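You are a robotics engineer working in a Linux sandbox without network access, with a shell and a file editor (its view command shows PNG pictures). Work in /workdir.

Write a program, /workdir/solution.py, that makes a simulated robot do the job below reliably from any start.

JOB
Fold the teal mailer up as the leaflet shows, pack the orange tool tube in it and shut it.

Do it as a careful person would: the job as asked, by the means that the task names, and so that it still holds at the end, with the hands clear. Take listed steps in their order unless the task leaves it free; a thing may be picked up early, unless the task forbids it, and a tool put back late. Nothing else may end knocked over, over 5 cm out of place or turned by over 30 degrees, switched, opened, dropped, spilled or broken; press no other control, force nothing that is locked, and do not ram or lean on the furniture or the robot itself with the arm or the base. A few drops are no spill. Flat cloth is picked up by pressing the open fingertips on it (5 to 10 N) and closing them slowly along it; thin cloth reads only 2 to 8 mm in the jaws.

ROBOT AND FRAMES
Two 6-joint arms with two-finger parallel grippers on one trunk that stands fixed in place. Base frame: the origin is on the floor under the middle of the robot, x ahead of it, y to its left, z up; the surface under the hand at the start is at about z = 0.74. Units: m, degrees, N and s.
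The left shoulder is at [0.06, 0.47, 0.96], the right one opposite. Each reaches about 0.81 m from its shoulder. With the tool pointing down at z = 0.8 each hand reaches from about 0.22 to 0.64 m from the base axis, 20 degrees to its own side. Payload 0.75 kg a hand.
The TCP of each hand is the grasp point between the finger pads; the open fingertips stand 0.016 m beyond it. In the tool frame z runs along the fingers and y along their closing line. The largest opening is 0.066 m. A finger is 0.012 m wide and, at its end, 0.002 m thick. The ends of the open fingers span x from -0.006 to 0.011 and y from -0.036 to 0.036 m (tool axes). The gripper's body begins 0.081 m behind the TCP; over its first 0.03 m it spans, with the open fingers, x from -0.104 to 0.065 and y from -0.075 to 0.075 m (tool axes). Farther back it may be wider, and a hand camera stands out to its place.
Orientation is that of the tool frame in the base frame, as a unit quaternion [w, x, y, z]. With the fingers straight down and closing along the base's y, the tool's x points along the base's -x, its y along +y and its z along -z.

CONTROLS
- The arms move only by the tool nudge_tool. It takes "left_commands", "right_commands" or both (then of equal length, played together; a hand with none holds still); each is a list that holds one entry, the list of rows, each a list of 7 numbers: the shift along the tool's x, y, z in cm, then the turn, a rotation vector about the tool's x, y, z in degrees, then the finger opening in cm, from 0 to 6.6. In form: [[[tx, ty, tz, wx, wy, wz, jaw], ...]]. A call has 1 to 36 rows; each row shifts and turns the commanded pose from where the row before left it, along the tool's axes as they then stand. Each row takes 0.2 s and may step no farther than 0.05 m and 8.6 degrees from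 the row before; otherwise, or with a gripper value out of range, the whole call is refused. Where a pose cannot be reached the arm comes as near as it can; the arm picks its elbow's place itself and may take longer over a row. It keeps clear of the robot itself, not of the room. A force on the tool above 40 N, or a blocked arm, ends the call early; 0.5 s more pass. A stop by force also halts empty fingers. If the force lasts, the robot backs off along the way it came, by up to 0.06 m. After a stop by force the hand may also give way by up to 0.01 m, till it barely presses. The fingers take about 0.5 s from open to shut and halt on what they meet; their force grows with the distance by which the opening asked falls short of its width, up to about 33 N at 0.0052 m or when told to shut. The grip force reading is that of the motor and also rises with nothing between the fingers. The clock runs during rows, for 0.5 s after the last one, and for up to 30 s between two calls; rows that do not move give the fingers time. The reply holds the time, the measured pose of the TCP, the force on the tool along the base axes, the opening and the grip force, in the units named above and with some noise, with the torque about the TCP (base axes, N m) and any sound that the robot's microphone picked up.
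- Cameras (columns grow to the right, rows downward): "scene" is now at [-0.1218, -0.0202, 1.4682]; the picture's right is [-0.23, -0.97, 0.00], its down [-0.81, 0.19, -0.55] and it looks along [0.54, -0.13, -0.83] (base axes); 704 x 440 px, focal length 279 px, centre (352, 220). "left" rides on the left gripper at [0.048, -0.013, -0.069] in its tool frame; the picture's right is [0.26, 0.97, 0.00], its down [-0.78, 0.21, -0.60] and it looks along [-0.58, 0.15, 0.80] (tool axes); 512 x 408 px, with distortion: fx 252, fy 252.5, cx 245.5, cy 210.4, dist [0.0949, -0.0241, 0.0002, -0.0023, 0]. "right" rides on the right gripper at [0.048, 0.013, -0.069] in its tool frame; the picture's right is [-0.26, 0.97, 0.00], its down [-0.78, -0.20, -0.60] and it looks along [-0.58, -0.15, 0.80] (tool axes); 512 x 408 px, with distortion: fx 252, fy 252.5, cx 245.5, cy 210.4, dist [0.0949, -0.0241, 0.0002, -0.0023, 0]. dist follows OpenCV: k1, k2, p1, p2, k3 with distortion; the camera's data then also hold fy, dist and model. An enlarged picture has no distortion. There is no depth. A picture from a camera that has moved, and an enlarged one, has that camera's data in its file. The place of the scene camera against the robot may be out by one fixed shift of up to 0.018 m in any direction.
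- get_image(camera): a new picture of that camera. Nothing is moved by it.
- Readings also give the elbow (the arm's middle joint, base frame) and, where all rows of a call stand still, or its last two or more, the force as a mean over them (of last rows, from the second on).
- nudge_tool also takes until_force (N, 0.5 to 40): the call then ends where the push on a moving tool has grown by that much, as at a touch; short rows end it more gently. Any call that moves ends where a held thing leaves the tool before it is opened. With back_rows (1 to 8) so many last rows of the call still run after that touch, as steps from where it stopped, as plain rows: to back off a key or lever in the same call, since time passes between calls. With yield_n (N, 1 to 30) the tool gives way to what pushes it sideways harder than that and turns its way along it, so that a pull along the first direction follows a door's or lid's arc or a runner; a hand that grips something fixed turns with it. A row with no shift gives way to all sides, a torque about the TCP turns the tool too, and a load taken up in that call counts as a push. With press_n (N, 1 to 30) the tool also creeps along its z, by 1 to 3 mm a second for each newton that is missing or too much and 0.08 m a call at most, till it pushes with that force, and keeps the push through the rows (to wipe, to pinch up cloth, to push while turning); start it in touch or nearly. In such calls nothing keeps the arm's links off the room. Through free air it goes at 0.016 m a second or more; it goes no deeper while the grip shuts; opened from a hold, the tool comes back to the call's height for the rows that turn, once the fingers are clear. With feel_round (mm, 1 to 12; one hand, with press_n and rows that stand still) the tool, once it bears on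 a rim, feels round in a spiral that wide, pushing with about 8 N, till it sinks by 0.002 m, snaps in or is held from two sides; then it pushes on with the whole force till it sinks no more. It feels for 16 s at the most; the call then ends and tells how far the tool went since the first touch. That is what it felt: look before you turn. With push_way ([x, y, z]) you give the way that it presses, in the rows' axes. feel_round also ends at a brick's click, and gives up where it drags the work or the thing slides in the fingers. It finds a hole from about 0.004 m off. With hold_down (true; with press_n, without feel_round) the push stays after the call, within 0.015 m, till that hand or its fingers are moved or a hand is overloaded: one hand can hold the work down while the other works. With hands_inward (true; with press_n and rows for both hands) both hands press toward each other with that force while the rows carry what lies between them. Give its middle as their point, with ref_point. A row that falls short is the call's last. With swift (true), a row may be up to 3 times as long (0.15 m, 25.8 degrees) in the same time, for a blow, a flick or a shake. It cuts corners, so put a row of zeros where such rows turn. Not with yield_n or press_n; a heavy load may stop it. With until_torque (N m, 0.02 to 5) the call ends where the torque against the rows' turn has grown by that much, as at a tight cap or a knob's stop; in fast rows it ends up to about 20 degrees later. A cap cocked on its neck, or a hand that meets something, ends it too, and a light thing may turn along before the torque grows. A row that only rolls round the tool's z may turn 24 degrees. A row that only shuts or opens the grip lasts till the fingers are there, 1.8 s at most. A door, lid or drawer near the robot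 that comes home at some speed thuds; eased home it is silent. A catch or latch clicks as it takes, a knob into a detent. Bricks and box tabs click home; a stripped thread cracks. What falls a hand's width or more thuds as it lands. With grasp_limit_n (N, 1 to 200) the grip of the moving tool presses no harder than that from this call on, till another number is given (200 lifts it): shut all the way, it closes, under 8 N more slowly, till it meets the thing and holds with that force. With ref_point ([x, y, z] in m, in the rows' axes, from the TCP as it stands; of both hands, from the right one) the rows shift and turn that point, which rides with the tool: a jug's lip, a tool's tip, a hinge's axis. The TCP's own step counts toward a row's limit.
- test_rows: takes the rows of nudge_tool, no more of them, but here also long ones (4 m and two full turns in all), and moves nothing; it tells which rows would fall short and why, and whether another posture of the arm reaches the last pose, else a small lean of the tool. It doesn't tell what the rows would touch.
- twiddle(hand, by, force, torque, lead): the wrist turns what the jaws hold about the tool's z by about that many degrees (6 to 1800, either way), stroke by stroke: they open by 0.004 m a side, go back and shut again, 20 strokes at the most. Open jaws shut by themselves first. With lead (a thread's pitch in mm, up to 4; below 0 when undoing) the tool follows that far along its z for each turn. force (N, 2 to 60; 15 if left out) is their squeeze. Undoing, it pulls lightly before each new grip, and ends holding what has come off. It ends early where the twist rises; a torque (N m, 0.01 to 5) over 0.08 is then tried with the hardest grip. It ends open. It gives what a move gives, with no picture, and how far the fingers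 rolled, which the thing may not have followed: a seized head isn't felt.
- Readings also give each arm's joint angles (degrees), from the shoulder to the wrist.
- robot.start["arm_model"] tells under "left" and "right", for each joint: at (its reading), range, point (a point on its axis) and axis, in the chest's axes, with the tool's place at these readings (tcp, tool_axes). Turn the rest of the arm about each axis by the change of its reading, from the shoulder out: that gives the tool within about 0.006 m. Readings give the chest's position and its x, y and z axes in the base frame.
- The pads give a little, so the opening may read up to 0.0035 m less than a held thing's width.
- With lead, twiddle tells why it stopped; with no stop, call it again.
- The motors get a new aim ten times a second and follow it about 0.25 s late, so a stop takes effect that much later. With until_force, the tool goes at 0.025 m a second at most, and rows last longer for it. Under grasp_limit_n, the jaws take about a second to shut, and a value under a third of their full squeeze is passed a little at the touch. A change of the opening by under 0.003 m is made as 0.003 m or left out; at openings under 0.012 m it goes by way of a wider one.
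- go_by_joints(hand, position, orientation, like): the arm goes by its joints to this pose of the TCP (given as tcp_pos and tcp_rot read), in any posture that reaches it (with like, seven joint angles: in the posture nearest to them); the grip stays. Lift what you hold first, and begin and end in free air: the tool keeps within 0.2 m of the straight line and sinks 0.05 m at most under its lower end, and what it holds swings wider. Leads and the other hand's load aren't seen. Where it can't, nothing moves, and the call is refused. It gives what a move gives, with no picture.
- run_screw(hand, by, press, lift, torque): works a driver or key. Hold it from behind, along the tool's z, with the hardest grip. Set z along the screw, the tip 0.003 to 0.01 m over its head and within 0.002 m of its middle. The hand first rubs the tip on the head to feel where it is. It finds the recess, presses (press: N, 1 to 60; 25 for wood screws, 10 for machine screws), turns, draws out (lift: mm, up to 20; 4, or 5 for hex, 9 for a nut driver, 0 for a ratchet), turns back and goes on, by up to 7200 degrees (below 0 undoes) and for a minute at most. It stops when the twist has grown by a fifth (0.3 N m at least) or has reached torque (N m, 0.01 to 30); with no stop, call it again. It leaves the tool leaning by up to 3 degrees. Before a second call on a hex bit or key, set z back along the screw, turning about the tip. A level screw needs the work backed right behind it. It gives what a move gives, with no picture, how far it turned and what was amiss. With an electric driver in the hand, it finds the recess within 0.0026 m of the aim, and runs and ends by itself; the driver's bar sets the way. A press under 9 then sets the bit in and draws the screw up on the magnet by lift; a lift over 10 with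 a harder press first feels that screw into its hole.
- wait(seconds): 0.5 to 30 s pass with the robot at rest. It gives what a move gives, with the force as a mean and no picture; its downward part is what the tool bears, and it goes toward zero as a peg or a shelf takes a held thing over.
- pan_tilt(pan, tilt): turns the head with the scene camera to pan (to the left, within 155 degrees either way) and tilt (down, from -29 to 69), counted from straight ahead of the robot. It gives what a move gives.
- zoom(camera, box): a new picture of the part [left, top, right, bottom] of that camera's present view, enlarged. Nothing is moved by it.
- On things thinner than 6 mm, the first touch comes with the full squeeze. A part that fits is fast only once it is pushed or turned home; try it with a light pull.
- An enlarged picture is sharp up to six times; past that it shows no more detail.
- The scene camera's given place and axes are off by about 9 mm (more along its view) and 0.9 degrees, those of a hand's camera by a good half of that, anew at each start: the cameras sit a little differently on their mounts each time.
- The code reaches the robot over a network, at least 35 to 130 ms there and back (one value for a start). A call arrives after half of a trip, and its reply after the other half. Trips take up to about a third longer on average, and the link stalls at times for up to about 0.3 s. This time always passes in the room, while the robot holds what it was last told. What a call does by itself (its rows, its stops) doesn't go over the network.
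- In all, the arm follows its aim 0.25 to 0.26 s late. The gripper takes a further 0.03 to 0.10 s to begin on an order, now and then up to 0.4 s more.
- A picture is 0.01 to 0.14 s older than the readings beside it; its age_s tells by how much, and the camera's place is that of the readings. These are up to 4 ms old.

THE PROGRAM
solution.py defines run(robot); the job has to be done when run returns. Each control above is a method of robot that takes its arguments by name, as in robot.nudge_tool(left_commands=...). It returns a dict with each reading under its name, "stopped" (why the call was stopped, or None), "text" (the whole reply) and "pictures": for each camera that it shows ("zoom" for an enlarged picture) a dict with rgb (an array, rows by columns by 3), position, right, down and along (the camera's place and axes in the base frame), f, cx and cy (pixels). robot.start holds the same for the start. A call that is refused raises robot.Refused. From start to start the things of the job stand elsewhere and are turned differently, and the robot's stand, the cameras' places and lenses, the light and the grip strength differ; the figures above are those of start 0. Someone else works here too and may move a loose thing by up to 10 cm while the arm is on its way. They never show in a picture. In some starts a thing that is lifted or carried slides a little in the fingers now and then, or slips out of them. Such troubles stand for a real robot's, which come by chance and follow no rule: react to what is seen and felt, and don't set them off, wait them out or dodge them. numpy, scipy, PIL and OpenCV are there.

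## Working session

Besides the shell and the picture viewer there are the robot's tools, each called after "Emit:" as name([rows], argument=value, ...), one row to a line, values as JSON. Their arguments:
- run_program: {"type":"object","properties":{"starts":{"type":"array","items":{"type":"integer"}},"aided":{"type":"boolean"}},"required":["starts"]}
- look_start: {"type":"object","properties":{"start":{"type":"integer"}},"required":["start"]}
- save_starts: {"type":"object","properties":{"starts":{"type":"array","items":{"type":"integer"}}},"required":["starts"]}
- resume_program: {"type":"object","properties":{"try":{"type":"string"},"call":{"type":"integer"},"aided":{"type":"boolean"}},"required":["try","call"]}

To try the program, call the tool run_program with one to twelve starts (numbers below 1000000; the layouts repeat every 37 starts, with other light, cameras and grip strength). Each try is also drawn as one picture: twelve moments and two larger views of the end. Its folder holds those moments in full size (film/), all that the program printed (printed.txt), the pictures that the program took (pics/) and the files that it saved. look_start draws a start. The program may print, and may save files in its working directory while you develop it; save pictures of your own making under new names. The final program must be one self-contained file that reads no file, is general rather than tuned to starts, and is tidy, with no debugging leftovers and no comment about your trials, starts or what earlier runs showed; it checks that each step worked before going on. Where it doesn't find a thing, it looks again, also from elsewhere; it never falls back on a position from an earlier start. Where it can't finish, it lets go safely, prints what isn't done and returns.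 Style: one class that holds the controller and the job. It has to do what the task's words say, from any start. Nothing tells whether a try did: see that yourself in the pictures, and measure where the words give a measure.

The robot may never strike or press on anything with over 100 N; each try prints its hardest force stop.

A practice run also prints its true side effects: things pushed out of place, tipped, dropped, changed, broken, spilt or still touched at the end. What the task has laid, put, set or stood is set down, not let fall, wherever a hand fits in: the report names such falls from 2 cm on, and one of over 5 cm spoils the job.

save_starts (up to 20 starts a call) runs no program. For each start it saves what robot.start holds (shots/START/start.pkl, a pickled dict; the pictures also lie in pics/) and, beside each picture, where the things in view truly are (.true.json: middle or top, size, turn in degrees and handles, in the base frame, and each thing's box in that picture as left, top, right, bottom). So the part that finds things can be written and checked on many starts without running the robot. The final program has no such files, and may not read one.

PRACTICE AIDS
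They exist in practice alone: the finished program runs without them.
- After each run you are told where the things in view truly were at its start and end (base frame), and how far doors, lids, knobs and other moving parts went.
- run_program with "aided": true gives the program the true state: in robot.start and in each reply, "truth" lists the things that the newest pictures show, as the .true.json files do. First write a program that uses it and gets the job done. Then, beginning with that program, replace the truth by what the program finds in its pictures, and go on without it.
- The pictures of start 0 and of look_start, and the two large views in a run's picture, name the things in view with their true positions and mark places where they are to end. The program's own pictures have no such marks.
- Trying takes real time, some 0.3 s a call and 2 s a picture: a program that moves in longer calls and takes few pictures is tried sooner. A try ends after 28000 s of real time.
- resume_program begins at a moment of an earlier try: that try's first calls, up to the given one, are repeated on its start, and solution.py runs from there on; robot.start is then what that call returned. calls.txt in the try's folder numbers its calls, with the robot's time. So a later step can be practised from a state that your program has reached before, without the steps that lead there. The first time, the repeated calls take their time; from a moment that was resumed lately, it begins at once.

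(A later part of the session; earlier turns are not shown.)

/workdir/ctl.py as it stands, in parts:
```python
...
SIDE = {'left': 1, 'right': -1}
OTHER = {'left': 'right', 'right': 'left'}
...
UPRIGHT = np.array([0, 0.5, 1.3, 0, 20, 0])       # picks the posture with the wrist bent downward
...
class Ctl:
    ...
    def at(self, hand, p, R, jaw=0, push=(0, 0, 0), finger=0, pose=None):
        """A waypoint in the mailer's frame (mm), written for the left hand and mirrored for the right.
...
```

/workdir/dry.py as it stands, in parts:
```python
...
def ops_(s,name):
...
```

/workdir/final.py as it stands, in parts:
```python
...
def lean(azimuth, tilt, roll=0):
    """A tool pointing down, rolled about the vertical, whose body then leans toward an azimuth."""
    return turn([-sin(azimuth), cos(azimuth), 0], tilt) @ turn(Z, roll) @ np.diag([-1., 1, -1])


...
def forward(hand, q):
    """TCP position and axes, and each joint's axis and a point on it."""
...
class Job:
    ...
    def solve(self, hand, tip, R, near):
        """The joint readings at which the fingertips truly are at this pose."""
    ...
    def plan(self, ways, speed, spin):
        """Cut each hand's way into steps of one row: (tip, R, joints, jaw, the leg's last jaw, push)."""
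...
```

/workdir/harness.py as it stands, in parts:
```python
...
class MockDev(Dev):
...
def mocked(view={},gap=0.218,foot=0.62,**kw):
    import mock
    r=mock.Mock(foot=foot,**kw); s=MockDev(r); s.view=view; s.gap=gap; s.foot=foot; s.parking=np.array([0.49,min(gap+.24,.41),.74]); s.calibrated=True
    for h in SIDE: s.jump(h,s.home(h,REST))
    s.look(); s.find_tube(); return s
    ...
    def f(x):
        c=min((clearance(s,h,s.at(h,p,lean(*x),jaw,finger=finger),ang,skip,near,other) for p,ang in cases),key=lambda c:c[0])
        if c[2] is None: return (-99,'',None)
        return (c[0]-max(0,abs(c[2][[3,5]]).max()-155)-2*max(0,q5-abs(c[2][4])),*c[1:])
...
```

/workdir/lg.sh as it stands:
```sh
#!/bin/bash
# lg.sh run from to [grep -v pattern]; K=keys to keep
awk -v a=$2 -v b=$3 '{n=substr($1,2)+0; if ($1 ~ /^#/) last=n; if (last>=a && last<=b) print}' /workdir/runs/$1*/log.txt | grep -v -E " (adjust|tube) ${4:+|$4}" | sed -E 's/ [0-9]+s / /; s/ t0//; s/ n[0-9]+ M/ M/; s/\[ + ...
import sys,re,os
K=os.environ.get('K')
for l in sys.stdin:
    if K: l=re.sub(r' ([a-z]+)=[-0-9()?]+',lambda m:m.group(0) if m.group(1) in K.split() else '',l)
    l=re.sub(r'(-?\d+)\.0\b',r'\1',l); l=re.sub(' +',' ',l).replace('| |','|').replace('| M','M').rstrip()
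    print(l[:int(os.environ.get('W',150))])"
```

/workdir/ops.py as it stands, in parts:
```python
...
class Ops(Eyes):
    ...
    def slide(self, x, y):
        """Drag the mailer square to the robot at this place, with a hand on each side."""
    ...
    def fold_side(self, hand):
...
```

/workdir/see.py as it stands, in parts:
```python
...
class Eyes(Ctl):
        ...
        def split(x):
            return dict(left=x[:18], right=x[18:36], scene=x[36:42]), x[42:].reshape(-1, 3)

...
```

```bash
cd /workdir && cat dry.py; sed -n 1,60p mock.py
```

```text
"""kinematic dry run: joint margins of each op over poses and faults"""
from harness import *
import ctl,inspect,collections
ctl.Q_LOW[:]=-9; ctl.Q_HIGH[:]=9
class Null:
    Refused=KeyError
    def wait(s,**k): pass
class Dry(Job):
    def __init__(s,x,y,h,fault):
        s.fault=fault; s.origin=np.array([x,y,TABLE]); s.axes=turn(Z,h); s.end=1; s.angles=dict(FLAT); s.robot=Null(); s.jaw={k:0 for k in SIDE}; s.push={k:0*Z for k in SIDE}; s.goal={}; s.rec=[]; s.w=2.5; s.clicks=0; s.tabs=Counter(); s.stands=dict(back=0,front=0); s.overfold=dict(back=148,front=153)
        for k in SIDE: s.jump(k,s.home(k,REST))
    def log(s,h,q):
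        f=[x.function for x in inspect.stack(0)[2:7] if x.function not in('move','reach','follow','leave','approach','let_go','carry','hold_down','jump')][0]; s.rec.append((f,h,np.degrees(q)))
    def jump(s,h,way,near=UPRIGHT): s.goal[h]=(*way[:2],s.solve(h,*way[:2],near)); s.log(h,[s.goal[h][2]])
    def move(s,ways,speed=150,hold=0,spin=33,**k):
        for h,st in s.plan(ways,max(speed,150),spin).items(): s.log(h,[s.goal[h][2]]+[a[2] for a in st]); s.goal[h]=st[-1][:3]; s.jaw[h]=st[-1][4]; s.push[h]=st[-1][5]
    def joints(s,h): return s.goal[h][2]
    def width(s,h): return s.w if s.jaw[h]<1 else s.jaw[h]
    def note(s,*a,**k): pass
    def look(s,*c):
        for n in c:
            if 'ear' in n: s.angles[n]=15
            elif 'wall' in n: s.angles[n]=145
            elif n!='lid': s.angles[n+' inner']=12
    def spot_tube(s,near,*a,**k): return (near,s.axes)
def ops_(s,name):
    if name=='pack': s.w=25; s.tube=np.array([.49,np.random.choice([.35,.41]),.74]),turn(Z,np.random.uniform(0,360)); return s.pack_tube()
    a=name.split()
    if a[0]=='centre': s.w=25; s.tube=s.origin+[-.01,.015,0],s.axes; return s.centre_tube()
    if a[0]=='relid': s.angles.update(lid=int(a[1]),tuck=70); return s.shut_lid()
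    if a[0]=='reside': s.angles[a[1]+' outer']=int(a[2]); return s.fold_side(a[1])
    if a[0]=='nudge': s.angles[a[1]+' wall']=int(a[2]); return s.nudge_wall(a[1],int(a[3]))
    if a[0]=='fold_ear': s.angles[f'{a[1]} {a[2]} ear']=-25
    getattr(s,a[0])(*a[1:])
def test(name,xs,ys,n=14,hh=4):
    rng=np.random.default_rng(1); W=collections.defaultdict(list); bad=[]
    for i in range(n):
        x,y,h=xs[i%2],ys[i//2%2],hh*(1 if i//4%2 else -1); s=Dry(x,y,h,{k:rng.normal(size=18)*ARM_DOUBT*0.8 for k in SIDE})
        try: ops_(s,name)
        except RuntimeError as e: bad.append((x,y,h,s.rec[-1][0],str(e)[4:9]))
        for f,hand,q in s.rec: W[f,hand].append([q[:,2].min(),abs(q[:,3]).max(),abs(q[:,5]).max(),q[:,4].min(),q[:,4].max(),abs(np.diff(q,axis=0)).max() if len(q)>1 else 0,q[:,1].max(),x,y,h,abs(q[:,4]).min()])
    t=''
    for k,v in W.items():
        v=np.array(v); c=[('q3',0,v[:,0].argmin(),v[:,0].min()<30),('q4',1,v[:,1].argmax(),v[:,1].max()>168),('q6',2,v[:,2].argmax(),v[:,2].max()>168),('q5',3,v[:,3].argmin(),v[:,3].min()<-100),('q5',4,v[:,4].argmax(),v[:,4].max()>120),('step',5,v[:,5].argmax(),v[:,5].max()>30),('q2',6,v[:,6].argmax(),v[:,6].max()>66),('|q5|',10,v[:,10].argmin(),v[:,10].min()<14)]
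        e=' '.join(f'{n_}={v[i,j]:.0f}@{v[i,7]:.2f},{v[i,8]:.2f},{v[i,9]:.0f}' for n_,j,i,b in c if b)
        if e: t+=f'\n    {k[0]} {k[1]}: {e}'
    print(name,f'BAD {len(bad)} {bad[:3]}' if bad else 'ok',t)
if __name__=='__main__':
    A=sys.argv[1:]
    for name,xs,ys in [('fold_wall back',(.27,.37),(-.02,.02)),('fold_wall front',(.41,.43),(-.02,.02))]+[(n,(.375,.395),(-.006,.048)) for n in ('nudge back 91 70','nudge front 91 70','nudge back 80 100','nudge front 80 100','fold_ear left back','fold_ear left front','fold_ear right back','fold_ear right front','fold_side left','fold_side right','fold_wing left','fold_wing right','pack','shut_lid','centre','relid 40','relid 58','relid 70','reside left 50','reside right 50','reside left 90','reside right 90')]:
        if not A or any(a in name for a in A): test(name,xs,ys,8)
"""My own rough surrogate of arms + blank, for designing paths offline."""
import numpy as np, mujoco, cv2, copy
from dev import *
from kin import *
KP=np.array([130,220,250,35,125,10.])
# name: parent, hinge point (u,v), axis, outline
def panels():
    D={'floor':(None,(0,0),None,[(-56.5,-93),(56.5,-93),(56.5,93),(-56.5,93)]),
     'front wall':('floor',(-56.5,0),(0,1),[(-56.5,-91.5),(-110.5,-91.5),(-110.5,91.5),(-56.5,91.5)]),
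     'back wall':('floor',(56.5,0),(0,-1),[(56.5,-91.5),(109.7,-91.5),(109.7,91.5),(56.5,91.5)]),
     'lid':('back wall',(109.7,0),(0,-1),[(109.7,-83.5),(220.5,-83.5),(220.5,83.5),(109.7,83.5)]),
     'tuck flap':('lid',(219,0),(0,-1),[(219,-78),(247,-78),(262,-71),(267.5,-55),(267.5,55),(262,71),(247,78),(219,78)])}
    for n,s in(('left',1),('right',-1)):
        m=lambda P:[(u,s*v) for u,v in P]; ear=[(60,90.5),(60,141),(63,144),(92,144),(106.5,119),(108.5,90.5)]
        D[n+' front ear']=('front wall',(0,s*90.5),(s,0),m([(-u,v) for u,v in ear]))
        D[n+' back ear']=('back wall',(0,s*90.5),(s,0),m(ear))
        D[n+' outer wall']=('floor',(0,s*93.5),(s,0),m([(-58.5,94.5),(58.5,94.5),(58.5,148.5),(-58.5,148.5)]))
        D[n+' wall top']=(n+' outer wall',(0,s*147),(s,0),m([(-54.5,147),(54.5,147),(54.5,154),(-54.5,154)]))
        D[n+' inner wall']=(n+' wall top',(0,s*154),(s,0),m([(-54.5,154),(54.5,154),(51.5,205.5),(-51.5,205.5)]))
        D[n+' lid wing']=('lid',(0,s*82.5),(s,0),m([(113,82.5),(117,98),(125,105.5),(143,119),(159,127),(198.5,127),(213.5,82.5)]))
    return D
PAN=panels()
f3=lambda a:' '.join(f'{x:.6g}' for x in np.ravel(a))
def build(x,y,yaw,tube,mu,foot):
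    A=[];
    def body(n):
        par,h,ax,o=PAN[n]; V=[(u-h[0],v-h[1],z) for u,v in o for z in(-1.5,1.5)]; A.append(f'<mesh name="{n}" vertex="{f3(np.array(V)/1000)}"/>')
        if par is None: t=f'<body name="{n}" pos="{x} {y} 0.7415" euler="0 0 {yaw}"><freejoint name="box"/>'
        else: t=f'<body name="{n}" pos="{f3(np.r_[np.subtract(h,PAN[par][1]),0]/1000)}"><joint name="{n}" axis="{ax[0]} {ax[1]} 0" range="-80 172" armature="2e-5" damping="0.02"/>'
        t+=f'<geom name="{n}" type="mesh" mesh="{n}" density="150" friction="{mu}" rgba="0.2 0.7 0.7 1"/>'
        return t+''.join(body(k) for k in PAN if PAN[k][0]==n)+'</body>'
    B=body('floor'); ACT=''
    for s in(1,-1):
        V=[(xx,s*yy,16-d) for d,xs,ys in((0,(-0.7,10),(0,1.6)),(60,(-21,24),(4.5,26)),(88,(-27,30),(7,26))) for xx in xs for yy in ys]
        A.append(f'<mesh name="f{s}" vertex="{f3(np.array(V)/1000)}"/>')
    for h in SH:
        g=lambda n,lo,hi:f'<geom name="{h} {n}" class="arm" type="box" pos="{f3((np.add(lo,hi)/2*[1,1,-1]+[0,0,16])/1000)}" size="{f3(np.subtract(hi,lo)/2000)}"/>'
        fl=[0.27,3.6,1.8,0.09,0.39,0.026]; J=lambda i,ax:f'<joint name="{h}{i}" axis="{ax}" armature="{[.2,.4,.3,.02,.05,.005][i]}" frictionloss="{fl[i]}" damping="{KP[i]*0.12}"/>'
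        cy=13*(-1 if h=='left' else 1)
        B+=f'''<body pos="{f3(SH[h])}" gravcomp="1">{J(0,"0 0 1")}{J(1,"0 1 0")}<geom name="{h} upper" class="arm" type="capsule" fromto="0 0 0 0 0 .3" size=".025"/>
        <body pos=".06 0 .3" euler="0 -90 0" gravcomp="1">{J(2,"0 1 0")}<geom name="{h} fore" class="arm" type="capsule" fromto="0 0 0 .29 0 0" size=".028"/>
        <body pos=".3 0 0" gravcomp="1">{J(3,"1 0 0")}{J(4,"0 1 0")}{J(5,"1 0 0")}<inertial pos="0 0 0" mass=".1" diaginertia="1e-3 1e-3 1e-3"/>
        <body name="{h} tool" pos=".2 0 0" quat="{f3(qR(F))}" gravcomp="1">{g("rail",(-22,-77,88),(22,77,120))}{g("d405",(-108,-23,110),(-20,23,158))}{g("cam",(42,cy-12,85),(66,cy+12,110))}{g("wrist",(-25,-25,120),(25,25,225))}'''
        for s in(1,-1):
            B+=f'<body gravcomp="1"><joint name="{h} f{s}" type="slide" axis="0 {s} 0" range="0 .034" damping="60" armature=".3"/><geom name="{h} finger{s}" class="arm" type="mesh" mesh="f{s}" contype="{2 if h=="left" else 4}" friction="1.0"/></body>'
        B+='</body></body></body></body>'
        ACT+=''.join(f'<position joint="{h}{i}" kp="{KP[i]}"/>' for i in range(6))+''.join(f'<position joint="{h} f{s}" kp="12000" forcerange="-30 30"/>' for s in(1,-1))
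    EQ=''.join(f'<joint joint1="{h} f1" joint2="{h} f-1" solref=".004 1" solimp=".99 .999 .001"/>' for h in SH)
    return f'''<mujoco><option timestep="0.002" integrator="implicitfast" cone="elliptic" impratio="10"/>
    <default><geom solref=".004 1" solimp=".98 .999 .001"/><default class="arm"><geom density="300" contype="2" conaffinity="1" rgba=".3 .3 .3 1" friction="1.0"/></default></default>
    <asset>{"".join(A)}</asset><worldbody><geom name="table" type="plane" size="2 2 .1" pos="0 0 .74" friction="{mu}" rgba=".8 .65 .4 1"/>
    <geom name="deck" type="box" pos="0 0 .8115" size=".195 .6 .0215" rgba=".45 .45 .5 1"/>
    <geom name="leaflet" type="box" pos="{foot+0.034} 0 .84" euler="0 18 0" size=".002 .16 .105" rgba="1 1 1 1"/>
    <body name="tube" pos="{tube[0]} {tube[1]} .7535" euler="0 0 {tube[2]}"><freejoint name="tube"/><geom name="tube" type="box" size=".0655 .0135 .0135" mass=".1" friction="{mu}" rgba="1 .5 0 1"/></body>
    {B}</worldbody><equality>{EQ}</equality><actuator>{ACT}</actuator></mujoco>'''
class Mock:
    class Refused(Exception): pass
    def __init__(s,x=0.275,y=0,yaw=0,tube=(0.47,0.3,0),ang={},mu=0.5,k=2.2,built=False,foot=0.62):
        s.m=m=mujoco.MjModel.from_xml_string(build(x,y,yaw,tube,mu,foot)); s.d=d=mujoco.MjData(m)
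        s.N=[n for n in PAN if n!='floor']; s.ji=[m.joint(n).id for n in s.N]; s.qa=m.jnt_qposadr[s.ji]
```

```bash
cd /workdir && cat > t24.py <<'E'
from dry import *
import mujoco
s=mocked(x=0.385,y=0.01); r=s.robot; m=r.m; d=mujoco.MjData(m); d.qpos[:]=r.d.qpos
class D2(Dry):
    def move(s,ways,speed=150,hold=0,spin=33,**k):
        for h,st in s.plan(ways,max(speed,150),spin).items():
            s.P+=[(h,a[2],a[3]) for a in st]; s.goal[h]=st[-1][:3]; s.jaw[h]=st[-1][4]; s.push[h]=st[-1][5]
W={}
for hand in SIDE:
    k=D2(0.385,0.01,0,{k:np.zeros(18) for k in SIDE}); k.P=[]; k.fold_side(hand)
    W[hand]=[(q,j) for h,q,j in k.P if h==hand and abs(forward(h,q)[0][1]-0.01)<0.15][::3]; print(len(W[hand]))
def seta(ang):
    for n,i in zip(r.N,r.qa):
        for k in(n,n.split(' ',1)[-1]):
            if k in ang: d.qpos[i]=np.radians(ang[k])
def dist(A,B,top=0.05):
    b=(1000*top,'')
    for g in A:
        for o in B:
            if np.linalg.norm(d.geom_xpos[g]-d.geom_xpos[o])>m.geom_rbound[g]+m.geom_rbound[o]+top: continue
            e=1000*mujoco.mj_geomDistance(m,d,g,o,top,None)
            if e!=0 and e<b[0]: b=(e,r.names[g].split()[1]+'|'+r.names[o])
    return b
LID=[o for o in r.O if 'lid' in r.names[o] or 'tuck' in r.names[o]]; REST_=[o for o in r.O if o not in LID and r.names[o] not in('table','floor')]
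def ev(x,h):
    u,v,*l=x; R=lean(*l); o=OTHER[h]; res={}
    def put(hh,q,j): d.qpos[r.ai[hh]:r.ai[hh]+8]=[*q,j/2000,j/2000]; mujoco.mj_kinematics(m,d)
    seta({'back wall':93,'lid':6,'front wall':89,'front ear':92,'back ear':92})
    try: qs=[s.solve(h,*s.at(h,(u,vv,z),R)[:2],UPRIGHT) for vv,z in((v,3),(v,40),(v,90),(v+40,95),(v+80,100),(v+120,110))]
    except RuntimeError: return -99,{}
    for i,q in enumerate(qs):
        put(h,q,0); res['lid']=min(res.get('lid',(99,'')),dist(r.G[h],LID))
        if i==0: res['box']=dist(r.G[h],REST_)
    put(h,qs[0],0)
    for q,j in W[o]:
        put(o,q,j); res['hand']=min(res.get('hand',(99,'')),dist(r.G[h],r.G[o]))
    Q=np.degrees(qs); pen=max(0,abs(Q[:,[3,5]]).max()-155)+2*max(0,18-abs(Q[:,4]).min())
    res['q']=(0,str(Q[0].round().astype(int)))
    return min(res['lid'][0]*0.6,res['box'][0]*1.5,res['hand'][0]*0.6)-pen,res
def show(x):
    e=min((ev(x,h) for h in SIDE),key=lambda e:e[0]); print(np.round(x).astype(int),round(e[0],1),{k:(round(v[0]),v[1]) for k,v in e[1].items()})
show([-10,30,125,22,75])
rng=np.random.default_rng(0)
for x0 in ([-10,30,125,22,75],[-15,35,110,22,40],[-15,35,110,22,130],[-10,35,110,22,110],[-10,35,100,22,0],[-10,35,100,22,180]):
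    x=np.array(x0,float); f=lambda x:ev(x,'right')[0]; b=f(x)
    for i in range(350):
        y=(x+rng.normal(size=5)*[3,4,10,3,10]*rng.choice([.3,1,2])).round(); c=f(y)
        if c>=b and y[1]>10: x,b=y,c
    show(x)
E
OMP_NUM_THREADS=1 timeout 550 python3 t24.py
```

```text
19
19
[-10  30 125  22  75] -11.6 {'lid': (-19, 'rail|tuck flap'), 'box': (5, 'finger-1|right front ear'), 'hand': (14, 'cam|left rail'), 'q': (0, '[ 55  42  91   0  26 129]')}
[-18  41 144  17  89] -3.6 {'lid': (-6, 'rail|tuck flap'), 'box': (-2, 'finger-1|front wall'), 'hand': (15, 'cam|left rail'), 'q': (0, '[ 57  42  89 -11  34 154]')}
[-19  38 147  16  89] -3.6 {'lid': (-6, 'rail|tuck flap'), 'box': (-2, 'finger1|front wall'), 'hand': (10, 'cam|right rail'), 'q': (0, '[ -56   40   92   11   34 -154]')}
[-30  52  64   7 195] 0.1 {'lid': (0, 'cam|tuck flap'), 'box': (0, 'finger1|front wall'), 'hand': (1, 'rail|left rail'), 'q': (0, '[  53   46   78    8   53 -116]')}
[-13  28 132  26  88] -5.6 {'lid': (-5, 'rail|tuck flap'), 'box': (-2, 'finger1|front wall'), 'hand': (19, 'cam|right rail'), 'q': (0, '[ -55   38   99   11   17 -153]')}
[ 0 23 79 23 -2] -9.4 {'lid': (-16, 'wrist|right lid wing'), 'box': (15, 'rail|right back ear'), 'hand': (3, 'rail|left rail'), 'q': (0, '[47 48 77 27 44 28]')}
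[-11  41 121  17 205] 1.4 {'lid': (6, 'rail|tuck flap'), 'box': (1, 'finger-1|front wall'), 'hand': (4, 'rail|right rail'), 'q': (0, '[-53  40  93  -3  31 105]')}
```

```bash
cd /workdir && cat > clr.py <<'E'
"""clearance of the hands to the standing lid over whole ops"""
from dry import *
import mujoco
S=mocked(x=0.385,y=0.01); r=S.robot; m=r.m; d=mujoco.MjData(m); d.qpos[:]=r.d.qpos
class D2(Dry):
    def move(s,ways,speed=150,hold=0,spin=33,**k):
        f=[x.function for x in inspect.stack(0)[1:7] if x.function not in('move','follow','carry')]; f='<'.join(f[:3])
        for h,st in s.plan(ways,50,spin).items():
            s.P+=[(f,h,a[2],a[3]) for a in st]; s.goal[h]=st[-1][:3]; s.jaw[h]=st[-1][4]; s.push[h]=st[-1][5]
def seta(ang):
    for n,i in zip(r.N,r.qa):
        d.qpos[i]=0
        for k in(n.split(' ',1)[-1],n):
            if k in ang: d.qpos[i]=np.radians(ang[k])
def dist(A,B,top=0.04):
    b=(1000*top,'')
    for g in A:
        for o in B:
            if np.linalg.norm(d.geom_xpos[g]-d.geom_xpos[o])>m.geom_rbound[g]+m.geom_rbound[o]+top: continue
            e=1000*mujoco.mj_geomDistance(m,d,g,o,top,None)
            if e!=0 and e<b[0]: b=(e,r.names[g].split()[1]+'|'+r.names[o])
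    return b
LID=[o for o in r.O if 'lid' in r.names[o] or 'tuck' in r.names[o]]
def run_(name,ang,mine={},thr=8):
    k=D2(0.385,0.01,0,{k:np.zeros(18) for k in SIDE}); k.P=[]; k.angles.update({'back wall':88,'front wall':88,**mine})
    if name=='slide': k.slide(0.385,0.01)
    else: ops_(k,name)
    seta(ang); res={}
    for f,h,q,j in k.P:
        d.qpos[r.ai[h]:r.ai[h]+8]=[*q,j/2000,j/2000]; mujoco.mj_kinematics(m,d); e=dist(r.G[h],LID)
        if e[0]<res.get((f,h),(thr,))[0]: res[f,h]=(*e,(1000*(forward(h,q)[0]-[.385,.01,.74])).round().astype(int))
    print(name,ang.get('back wall'),ang.get('lid',0))
    for (f,h),e in res.items(): print('    ',f,h[0],round(e[0]),*e[1:])
if __name__=='__main__':
    A={'back wall':93,'lid':6}; B={'back wall':89,'lid':1}; C={'back wall':91,'lid':2}; R={'left outer':90,'right outer':90}
    for n in('fold_ear left back','fold_ear right front'): run_(n,B)
    for n in('nudge back 93 70','nudge front 91 70','fold_side left','fold_side right'): run_(n,A)
    run_('fold_wall front',A); run_('slide',A); run_('slide',C,R); run_('slide',C,{'left outer':90}); run_('slide',A,{'left outer':50})
    W={**C,'lid wing':99}
    for n in('pack','centre'): run_(n,W,R)
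    run_('slide',W,R)
E
OMP_NUM_THREADS=1 timeout 550 python3 clr.py
```

```text
fold_ear left back 89 1
     fold_ear<ops_<run_ l 0 finger-1|left lid wing [57 86 40]
fold_ear right front 89 1
nudge back 93 70 93 6
     reach<approach<hold_down r -13 cam|tuck flap [-16 -50 115]
     hold_down<hold<nudge_wall r -4 cam|tuck flap [-18 -23  69]
     nudge_wall<ops_<run_ l -12 finger-1|left lid wing [61 83 52]
     let_go<nudge_wall<ops_ r 2 cam|lid [-18 -23  28]
     leave<let_go<nudge_wall r -14 cam|tuck flap [-13 -50 109]
nudge front 91 70 93 6
     reach<approach<hold_down r -13 cam|tuck flap [-16 -50 115]
     hold_down<hold<nudge_wall r -4 cam|tuck flap [-18 -23  69]
     let_go<nudge_wall<ops_ r 2 cam|lid [-18 -23  28]
     leave<let_go<nudge_wall r -14 cam|tuck flap [-13 -50 109]
fold_side left 93 6
     reach<approach<hold_down r -19 rail|tuck flap [-12 -39 104]
     hold_down<hold<fold_side r -14 rail|lid [-12 -39  67]
     raise_side<fold_side<ops_ l -4 cam|left lid wing [-15  82  76]
     roll_side<fold_side<ops_ l -16 cam|left lid wing [-28  82  66]
     latch_side<fold_side<ops_ l -17 cam|left lid wing [-28  91  68]
     leave<latch_side<fold_side l 3 rail|tuck flap [-17  90 101]
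     let_go<fold_side<ops_ r -7 rail|lid [-12 -39  27]
     leave<let_go<fold_side r -21 rail|tuck flap [ -9 -47 102]
fold_side right 93 6
     reach<approach<hold_down l -19 rail|tuck flap [-12  39 104]
     hold_down<hold<fold_side l -13 rail|lid [-12  39  67]
     raise_side<fold_side<ops_ r -4 cam|right lid wing [-15 -82  76]
     roll_side<fold_side<ops_ r -16 cam|right lid wing [-28 -82  66]
     latch_side<fold_side<ops_ r -17 cam|right lid wing [-28 -91  68]
     leave<latch_side<fold_side r 3 rail|tuck flap [-17 -90 101]
     let_go<fold_side<ops_ l -7 rail|lid [-12  39  27]
     leave<let_go<fold_side l -21 rail|tuck flap [ -9  47 102]
fold_wall front 93 6
     reach<approach<hold_down r -14 cam|tuck flap [-18 -50 115]
     hold_down<hold<fold_wall r -6 cam|lid [-20 -22  69]
     tip_wall<fold_wall<ops_ r 0 cam|lid [-20 -22  28]
     tip_wall<fold_wall<ops_ l -1 d405|left lid wing [-19  88  42]
     press_wall<fold_wall<ops_ l -1 d405|left lid wing [-18  88  42]
slide 93 6
slide 91 2
     hold_down<slide<run_ l -5 rail|left lid wing [ -5 100  71]
     hold_down<slide<run_ r -5 rail|right lid wing [  -5 -100   71]
     slide<run_<<module> l -5 rail|left lid wing [ -5 100  71]
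     slide<run_<<module> r -5 rail|right lid wing [  -5 -100   71]
     let_go<slide<run_ l -5 rail|left lid wing [ -5 100  72]
     let_go<slide<run_ r -5 rail|right lid wing [  -5 -100   72]
slide 91 2
     hold_down<slide<run_ l -5 rail|left lid wing [ -5 100  71]
     slide<run_<<module> l -5 rail|left lid wing [ -5 100  71]
     let_go<slide<run_ l -5 rail|left lid wing [ -5 100  72]
slide 93 6
     reach<approach<hold_down l -29 rail|tuck flap [-15  45  94]
     hold_down<slide<run_ l -27 rail|lid [-15  45  67]
     slide<run_<<module> l -20 rail|lid [-15  45  17]
     let_go<slide<run_ l -22 rail|lid [-15  45  27]
     leave<let_go<slide l -29 rail|tuck flap [-15  45  97]
pack 91 2
     pack_tube<ops_<run_ l 1 rail|lid [-12  -4  51]
     lay_tube<pack_tube<ops_ l 2 rail|lid [-12  -4  44]
centre 91 2
     centre_tube<ops_<run_ l 2 rail|lid [-12  -4  39]
     lay_tube<centre_tube<ops_ l 2 rail|lid [-13  -4  52]
slide 91 2
     hold_down<slide<run_ l 5 cam|left lid wing [ -5 100  71]
     hold_down<slide<run_ r 5 cam|right lid wing [  -5 -100   71]
     slide<run_<<module> l 5 cam|left lid wing [ -5 100  71]
     slide<run_<<module> r 5 cam|right lid wing [  -5 -100   71]
     let_go<slide<run_ l 6 cam|left lid wing [ -5 100  72]
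     let_go<slide<run_ r 6 cam|right lid wing [  -5 -100   72]
```

```bash
cd /workdir && for d in runs/06[0-5]*; do echo -n "$(basename $d): "; grep -A1 -E "STEP fold the (left|right) side" $d/log.txt | grep look | sed -E 's/.*(bw=[-0-9()?]+)( l=[-0-9()?]+)?.*/\1\2/' | tr '\n' ';'; echo; done; grep -E "pushed" runs/06[0-5]*/log.txt | sed -E 's/ (lbe|lfe|rbe|rfe|lo|lt|li|liw|low|lwt)=[-0-9]+//g' | cut -c6-130
```

```text
060_start1: bw=89;bw=87;
060_start2: bw=90;bw=88;bw=89;
060_start6: bw=91;bw=88;bw=87;
060_start9: bw=93(92);bw=88;bw=87;bw=87;bw=88;
061_start2: 
062_start2: 
063_start12: bw=88;bw=82;
063_start13: bw=86;bw=87;bw=88;
063_start4: bw=88;bw=87;bw=88;
063_start7: bw=85;bw=87;
064_start12: bw=88;bw=87;
065_start0: bw=89;bw=88;
065_start10: bw=92(71) l=3(62);bw=92(86) l=3(42);bw=90(92) l=3(81);
065_start16: bw=90;bw=90;bw=87;bw=87;
065_start5: bw=89;bw=88;
060_start1/log.txt:#390 605s pushed 56.3 74.4 37.7 | bw=92 fw=83 lw=9 l=5 | M[-12   2   0] 3 t0 lerr[ 0  2 -4] rerr[-4 -1  1]
060_start2/log.txt:#364 576s pushed 56.2 74.8 39.5 | bw=92 fw=83 lw=10 l=6 | M[-3 -2  0] 3 t0 lerr[ 0  3 -2] rerr[-3 -2  1]
060_start6/log.txt:#438 697s pushed 54.6 73.7 39.6 | bw=92 fw=84 lw=9 l=5 | M[-3  3  0] 3 t0 rerr[-4 -1  1]
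060_start9/log.txt:#446 712s pushed 56.2 75.0 39.5 | bw=92 fw=85 lw=10 l=6 | M[-6 -4  0] 2 t0 lerr[-1  3 -2] rerr[-4  1  1]
063_start12/log.txt:#372 612s pushed 56.6 73.8 40.4 | bw=92 fw=86 lw=9 l=6 | M[-4  4  0] 2 t0 rerr[-4  0  1]
063_start12/log.txt:#447 730s pushed 57.0 73.3 41.4 | bw=92 fw=86 | M[-6  6  0] 4 t0 rerr[-4 -1  1]
063_start12/log.txt:#486 797s pushed 57.4 74.7 43.2 | bw=92 fw=86 | M[-6  5  0] 4 t0
063_start12/log.txt:#505 829s pushed 58.9 73.6 42.8 | bw=92 fw=86 | M[-5  5  0] 4 t0 rerr[-4  0  1]
063_start12/log.txt:#565 932s pushed 58.1 74.7 42.0 | bw=92 fw=86 | M[-6  5  0] 4 t0 rerr[-5 -1  1]
063_start13/log.txt:#415 638s pushed 55.7 74.6 39.2 | bw=92 fw=84 lw=13 l=5 | M[-7 -3  0] 2 t0 lerr[-1  3 -2] rerr[-6 -1  1]
063_start4/log.txt:#445 707s pushed 54.9 74.4 39.0 | bw=92 fw=84 lw=9 l=5 | M[-4  1  0] 3 t0 lerr[-2  2 -3] rerr[-5  0  1]
063_start7/log.txt:#420 671s pushed 116.5 198.2 101.8 | bw=82 fw=86 | M[-1  1  0] 0 t0 lerr[-61 126  60]
063_start7/log.txt:#523 831s pushed 56.3 75.1 38.8 | bw=92 fw=83 lw=10 l=6 | M[-5  4  0] 3 t0 lerr[ 0  3 -3] rerr[-4  1  1]
063_start7/log.txt:#542 862s pushed 56.9 74.2 39.1 | bw=92 fw=83 lw=10 l=6 | M[-6  4  0] 2 t0 rerr[-4  0  1]
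065_start0/log.txt:#404 605s pushed 56.6 75.3 40.2 | bw=92 fw=85 lw=10 l=6 | M[-2  2  0] 2 t0 lerr[ 0  3 -1] rerr[-4  0  1]
065_start10/log.txt:#395 606s pushed 54.3 73.5 39.4 | bw=92 fw=86 lw=9 l=5 | M[-5  0  0] 3 t0 lerr[-2  2 -2] rerr[-5  0  1]
065_start16/log.txt:#389 596s pushed 55.4 75.8 38.2 | bw=92 fw=86 lw=13 l=5 | M[-4  2  0] 2 t0 lerr[-1  4 -3] rerr[-3 -1  1]
065_start5/log.txt:#320 501s pushed 61.8 73.6 39.9 | bw=82 fw=77 | M[-8  0  0] 1 t0 rerr[-3  1  1]
065_start5/log.txt:#423 666s pushed 56.6 74.7 39.6 | bw=92 fw=85 lw=9 l=6 | M[-8  1  0] 3 t0 rerr[-4 -1  1]
```

```bash
cd /workdir && K="l t lw rw" W=130 ./lg.sh 065_start5 672 790 | grep -v -E "^#[0-9]+ shut [0-9]+ [0-9]+ [0-9.]+$"; cat runs/065_start5/printed.txt | tail; cat v13.py | head -30
```

```text
#674 grip 2 | lw=99 rw=99 M[-5 -1 1] 0 lerr[0 -2 3]
#676 tuck | lw=99 rw=99 t=101 M[-5 0 0] 0
#678 bent | lw=99 rw=99 t=54 M[-5 0 0] 0
#683 shut 8 84 48.2 | lw=99 l=5 rw=99 t=86 M[-5 0 0] 0
#685 shut 8 100 40.5 | lw=99 l=6 rw=99 t=114 M[-5 0 0] 0 lerr[0 1 -8]
#687 shut 22 108 35.4 lerr[4 1 6]
#689 shut 33 108 40.9 | lw=99 l=25 rw=99 t=106 M[-5 0 0] 0 lerr[3 0 10]
#690 shut 44 110 41.4 lerr[-3 -3 -3]
#693 shut 54 113 39.1 | lw=99 l=53 rw=99 t=118 M[-5 0 0] 0
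#695 shut 61 113 39.2 | lw=99 l=61 rw=99 t=118 M[-5 0 0] 0
#698 shut 67 111 39.3 | lw=99 l=67 rw=99 t=117 M[-5 0 0] 0
#700 shut 71 109 39.5 | lw=99 l=70 rw=99 t=115 M[-5 0 0] 0
#704 shut 74 106 37.1 | lw=98 l=69 rw=98 t=121 M[-5 0 0] 0 lerr[5 1 2]
#706 shut 75 | lw=98 l=70 rw=98 t=104 M[-8 0 0] 1 lerr[1 0 4]
#708 shut 77 | lw=98 l=70 rw=98 t=102 M[-11 0 0] 2 lerr[5 0 5]
#709 FORCE l [5 15 34]
#710 shut 84 | lw=99 l=70 rw=98 t=102 M[-11 -1 0] 2 lerr[9 -2 15]
#715 look 375 -4 6 sh0.80 M[-5 -1 0] -1 | l=77(42) t=96(71) lw=99 rw=98
#715 lid 50
#715 STEP shut the lid
#718 look 375 -4 6 sh0.77 M[-5 -1 0] -1 | l=52(42) t=96(71) lw=103(99) rw=99
#722 look 375 -4 6 sh0.76 M[-5 -1 0] -1 | l=53(42) t=96(71) lw=103(99) rw=99
#723 look 375 -4 6 sh0.83 M[-5 -1 0] -1 | l=78(42) t=96(71) lw=102(99) rw=99
#723 lid 50
#728 shut 6 78 54.9 lerr[3 1 0]
#730 shut 8 84 49.4 | lw=99 l=43 rw=98 t=75 M[-5 -1 0] 0 lerr[6 2 1]
#732 shut 8 100 48.9 | lw=99 l=44 rw=98 t=77 M[-5 -1 0] 0 lerr[5 1 9]
#733 shut 12 108 49.4 lerr[2 0 12]
#734 FORCE l [-14 19 23]
#734 shut 22 108 50.3 lerr[-1 -2 9] rerr[1 -4 0]
#735 FORCE l [-14 18 21]
#736 shut 33 108 51.9 | lw=99 l=53 rw=98 t=70 M[-6 -4 0] 2 lerr[-5 -3 3] rerr[2 -5 1]
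#737 FORCE l [-17 18 23]
#737 shut 44 110 52.4 lerr[-7 -4 2] rerr[2 -5 1]
#738 FORCE l [-16 12 26]
#739 FORCE l [-18 10 25]
#740 shut 54 113 54 | lw=99 l=56 rw=98 t=72 M[-5 -4 0] 1 lerr[-5 -4 4] rerr[3 -5 1]
#741 FORCE l [-18 8 27]
#742 FORCE l [-18 7 29]
#743 shut 61 113 56.6 | lw=99 l=58 rw=98 t=76 M[-4 -4 0] 1 lerr[-1 -5 8] rerr[4 -6 0]
#744 FORCE l [-19 8 30]
#745 FORCE l [-18 4 30]
#746 shut 67 111 58.2 | lw=99 l=61 rw=98 t=74 M[-4 -5 0] 1 lerr[0 -5 12] rerr[4 -6 0]
#751 look 375 -4 6 sh0.00 M[149 496 104] 57 t45 | l=70(-22) t=45(111) lw=99 rw=99
#753 look 600 600 68 sh0.27 M[-136 79 105] -5 t45 | l=68(-22) t=54(111) lw=99 rw=99
#754 look 596 579 48 sh0.07 M[-136 39 105] 16 t45 | l=70(-22) t=45(111) lw=99 rw=99
While trying to shut the lid: the lid is stuck
While trying to shut the lid: the tuck flap has missed the box
FAILED the mailer is not to be seen
{'slide the mailer': 3, 'centre the tube': 3, 'shut the lid': 2}
from harness import *
import pv,glob,json
from dev import load
def state(run,n):
    d=glob.glob(f'runs/{run}*')[0]; N=[int(f.split('/c')[-1][:-4]) for f in glob.glob(d+'/c*.pkl')]; s=Dev.load(None,f'{d}/c{max(k for k in N if k<=n)}.pkl'); s.mock=True; s.seen=lambda b:print('  fit',f"{share(b):.2f} l={b[1]['lid']:.0f} t={b[1]['tuck']:.0f}",b[0][0].round(3)); s.note=lambda *a,**k:print('  ',*a); return s
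def relook(run,n,*creases,wide=None):
    s=state(run,n-1); Zm=colours(load(pv.path(run,n)))
    def picture(points=None):
        p=Zm if points is not None or wide is None else colours(load(wide)); return p,s.true_camera('scene',p,None,s.fault['scene'])
    s.picture=picture; print(run,n)
    try: s.look(*creases)
    except RuntimeError as e: print('  ',e)
    return s
if __name__=='__main__':
    import see
    f0=see.lid_angle
    def la(picture,camera,pose):
        arc=np.arange(44,92,2); points=np.array([[111*along(a)+[56.5,v,54.7] for v in range(-60,61,5)] for a in arc])
        print('  ',np.median(sample(picture['rgb'][...,1].astype('f4'),project(picture,(pose[0]+points@pose[1].T/1000-camera[0])@camera[1])),axis=1).round().astype(int)); return f0(picture,camera,pose)
    see.lid_angle=la
    relook('060_start1',663,'lid'); relook('060_start9',794,'lid'); relook('059_start3',3000,'lid')
    relook('060_start6',721,'lid',wide=sorted(glob.glob('runs/060_start6/pics/*scene.png'))[-1])
    relook('060_start2',649,'lid',wide=sorted(glob.glob('runs/060_start2/pics/*scene.png'))[-1])
```

```bash
cd /workdir && grep -l "shut_lid\|lead_lid" t*.py m*.py; cat t23.py | head -40; sed -n 60,125p mock.py; cat ed.py
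```

```text
t21.py
from harness import *
s=Dev.load(None,'runs/059_start12/c641.pkl') if os.path.exists('runs/059_start12/c641.pkl') else Dev.load(None,'runs/059_start12/c640.pkl')
print(np.degrees(s.fault['left'][:6]),np.degrees(s.fault['right'][:6]))
import ctl; ctl.Q_HIGH[3]=4; ctl.Q_LOW[3]=-4
for h in SIDE:
  for y in (0,.045):
    s.origin=np.array([.385,y,.74]); s.axes=np.eye(3)
    for tilt,pitch,yaw in((5,11,0),(8,11,0),(5,15,0),(5,11,4),(5,11,-4)):
        print(h,y,tilt,pitch,yaw,*[np.degrees(s.solve(h,*s.at(h,(-26,90,z),turn(Z,yaw)@s.astride(tilt,pitch))[:2],-UPRIGHT)).round()[3:].astype(int) for z in(20,70)])
        s.N=[n for n in PAN if n!='floor']; s.ji=[m.joint(n).id for n in s.N]; s.qa=m.jnt_qposadr[s.ji]
        ln=[np.ptp(np.array(PAN[n][3])[:,0 if PAN[n][2][0] else 1])/1000 for n in s.N]; m.jnt_stiffness[s.ji]=k*np.array(ln); m.dof_frictionloss[m.jnt_dofadr[s.ji]]=k*np.array(ln)*0.09
        for n,a in ang.items():
            for nn,i in zip(s.N,s.qa):
                if nn==n or nn.split(' ',1)[-1]==n: d.qpos[i]=m.qpos_spring[i]=np.radians(a)
        for n,i,j in zip(s.N,s.qa,s.ji):
            if built and ('wall' in n or 'ear' in n): m.jnt_stiffness[j]*=60; m.dof_damping[m.jnt_dofadr[j]]=0.5; d.qpos[i]=m.qpos_spring[i]=np.pi/2
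        s.built=built; s.cmd={}; s.qc={}; s.jaw={}; s.ai={h:m.jnt_qposadr[m.joint(h+'0').id] for h in SH}; s.hits={}; s.near={}; s.frames=[]; s.fmax=0
        for h,sg in(('left',1),('right',-1)):
            s.cmd[h]=(np.array([0.3,0.35*sg,1.0]),R0); s.qc[h]=ik(h,*s.cmd[h]); s.jaw[h]=0.066; d.qpos[s.ai[h]:s.ai[h]+8]=[*s.qc[h],.033,.033]
        s.names=[m.geom(i).name for i in range(m.ngeom)]
        s.G={h:[i for i,n in enumerate(s.names) if n.startswith(h) and n.split()[1] in('rail','d405','cam','wrist','fore','finger1','finger-1')] for h in SH}
        s.O=[i for i,n in enumerate(s.names) if n in PAN or n in('deck','leaflet','table')]
        s.step({},0.3); s.start=s.reply()
    def step(s,tg,T):
        m,d=s.m,s.d; n=int(round(T/0.02)); q0={h:s.qc[h].copy() for h in SH}
        for k in range(1,n+1):
            for i,h in enumerate(SH):
                if h in tg:
                    s.qc[h]=q0[h]+(tg[h][0]-q0[h])*k/n
                    s.jaw[h]+=np.clip((tg[h][1] if tg[h][1]>0 else -0.006)-s.jaw[h],-0.003,0.003)
                d.ctrl[8*i:8*i+8]=[*s.qc[h],s.jaw[h]/2,s.jaw[h]/2]
            mujoco.mj_step(m,d,10)
            a=d.qpos[s.qa]; r=m.qpos_spring[s.qa]
            r=r+(a-r>0.25)*np.maximum(0.555*a-r,0)*0.02/1.0; m.qpos_spring[s.qa]=np.minimum(r,a+0.56)
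        f=np.zeros(6); s.tf=np.zeros(3)
        for i in range(d.ncon):
            c=d.contact[i]; a,b=s.names[c.geom1],s.names[c.geom2]; mujoco.mj_contactForce(m,d,i,f)
            if a=='table' and b in PAN: s.tf+=c.frame.reshape(3,3).T@f[:3]
            if f[0]>0.05 and not('table' in(a,b) and(a in PAN or b in PAN or 'tube' in(a,b))): k=tuple(sorted((a,b))); s.hits[k]=max(s.hits.get(k,0),f[0])
        if tg:
            for h in SH:
                for g in s.G[h]:
                    for o in (s.O if 'finger' not in s.names[g] else [])+(s.G['right'] if h=='left' else []):
                        lim=0.03 if o not in s.O else 0.008
                        if s.names[o]!='table' and np.linalg.norm(d.geom_xpos[g]-d.geom_xpos[o])>m.geom_rbound[g]+m.geom_rbound[o]+lim: continue
                        e=mujoco.mj_geomDistance(m,d,g,o,lim,None)
                        if e<lim and e!=0: k=(s.names[g],s.names[o]); s.near[k]=min(s.near.get(k,1),e)
    def reply(s):
        r={'stopped':None,'text':'','t':s.d.time,'pictures':{'scene':None}}
        for h in SH:
            q=s.d.qpos[s.ai[h]:s.ai[h]+8]; p,R=fk(h,q[:6]); a=np.degrees(q[:6])*SG[h]
            r[h+'_tcp_pos']=p; r[h+'_tcp_rot']=qR(R); r[h+'_joint angles']=[a[0],a[1],0,*a[2:]]; r[h+'_grip_width']=q[6]+q[7]
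            r[h+'_contact_force']=np.linalg.lstsq(jac(h,q[:6]).T,KP*(q[:6]-s.qc[h]),rcond=None)[0][:3]
        b=s.d.body('floor'); R=b.xmat.reshape(3,3); t=s.d.body('tube'); Rt=t.xmat.reshape(3,3)
        r['truth']=[dict(name='teal mailer',centre=b.xpos.copy(),yaw=round(np.degrees(np.arctan2(R[1,0],R[0,0]))-90,1),tilt=round(np.degrees(np.arccos(min(1,R[2,2]))))),
          dict(name='orange tool tube',centre=t.xpos.copy(),yaw=np.degrees(np.arctan2(Rt[1,0],Rt[0,0])))]+[dict(name='teal mailer '+n,now=np.degrees(s.d.qpos[i])) for n,i in zip(s.N,s.qa)]
        return r
    def nudge_tool(s,left_commands=None,right_commands=None,**kw):
        C={h:c[0] for h,c in(('left',left_commands),('right',right_commands)) if c}
        for i in range(len(next(iter(C.values())))):
            tg={}
            for h in C:
                w=np.array(C[h][i]); p,R=s.cmd[h]
                if np.linalg.norm(w[:3])>5 or np.linalg.norm(w[3:6])>8.6 and np.linalg.norm(w[3:5])>1e-6: raise s.Refused(f'row {w}')
                s.cmd[h]=(p+R@w[:3]/100,R@Ro.from_rotvec(np.radians(w[3:6])).as_matrix()); tg[h]=(ik(h,*s.cmd[h],s.qc[h]),w[6]/100)
            s.step(tg,0.2)
        s.step(tg,0.5); return s.reply()
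    def go_by_joints(s,hand,position,orientation,like=None):
        s.cmd[hand]=(np.array(position),Rq(orientation)); q=ik(hand,*s.cmd[hand],np.radians(np.delete(like,2))*SG[hand]); s.qc[hand]=q; s.d.qpos[s.ai[hand]:s.ai[hand]+6]=q; s.step({},0.4); return s.reply()
    def wait(s,seconds): s.step({},min(seconds,4)); return s.reply()
    def report(s):
        ab=lambda k:k.replace('left','L').replace('right','R').replace(' wall','').replace(' lid wing',' wing').replace('finger','f')
        t=' '.join(f'[{ab(a)}|{ab(b)} {f:.0f}]' for (a,b),f in s.hits.items() if f>0.5 and not(a=='floor' and 'finger' in b)); n=' '.join(f'[{ab(a)}|{ab(b)} {1000*e:.0f}]' for (a,b),e in s.near.items())
        s.hits={}; s.near={}; return f'T{s.tf.round().astype(int)} '+t+(' NEAR '+n if n else '')
    def shot(s,tag='',az=200,el=35,at=None,half=0.2,W=330,H=250):
def sub(f,a,b):
    s=open(f).read(); assert s.count(a)==1,(f,a,s.count(a)); open(f,'w').write(s.replace(a,b))
def between(f,a,b,new):
    s=open(f).read(); assert s.count(a)==1,(f,a,s.count(a)); i=s.index(a); j=s.index(b,i) if b else len(s); open(f,'w').write(s[:i]+new+s[j:])
```

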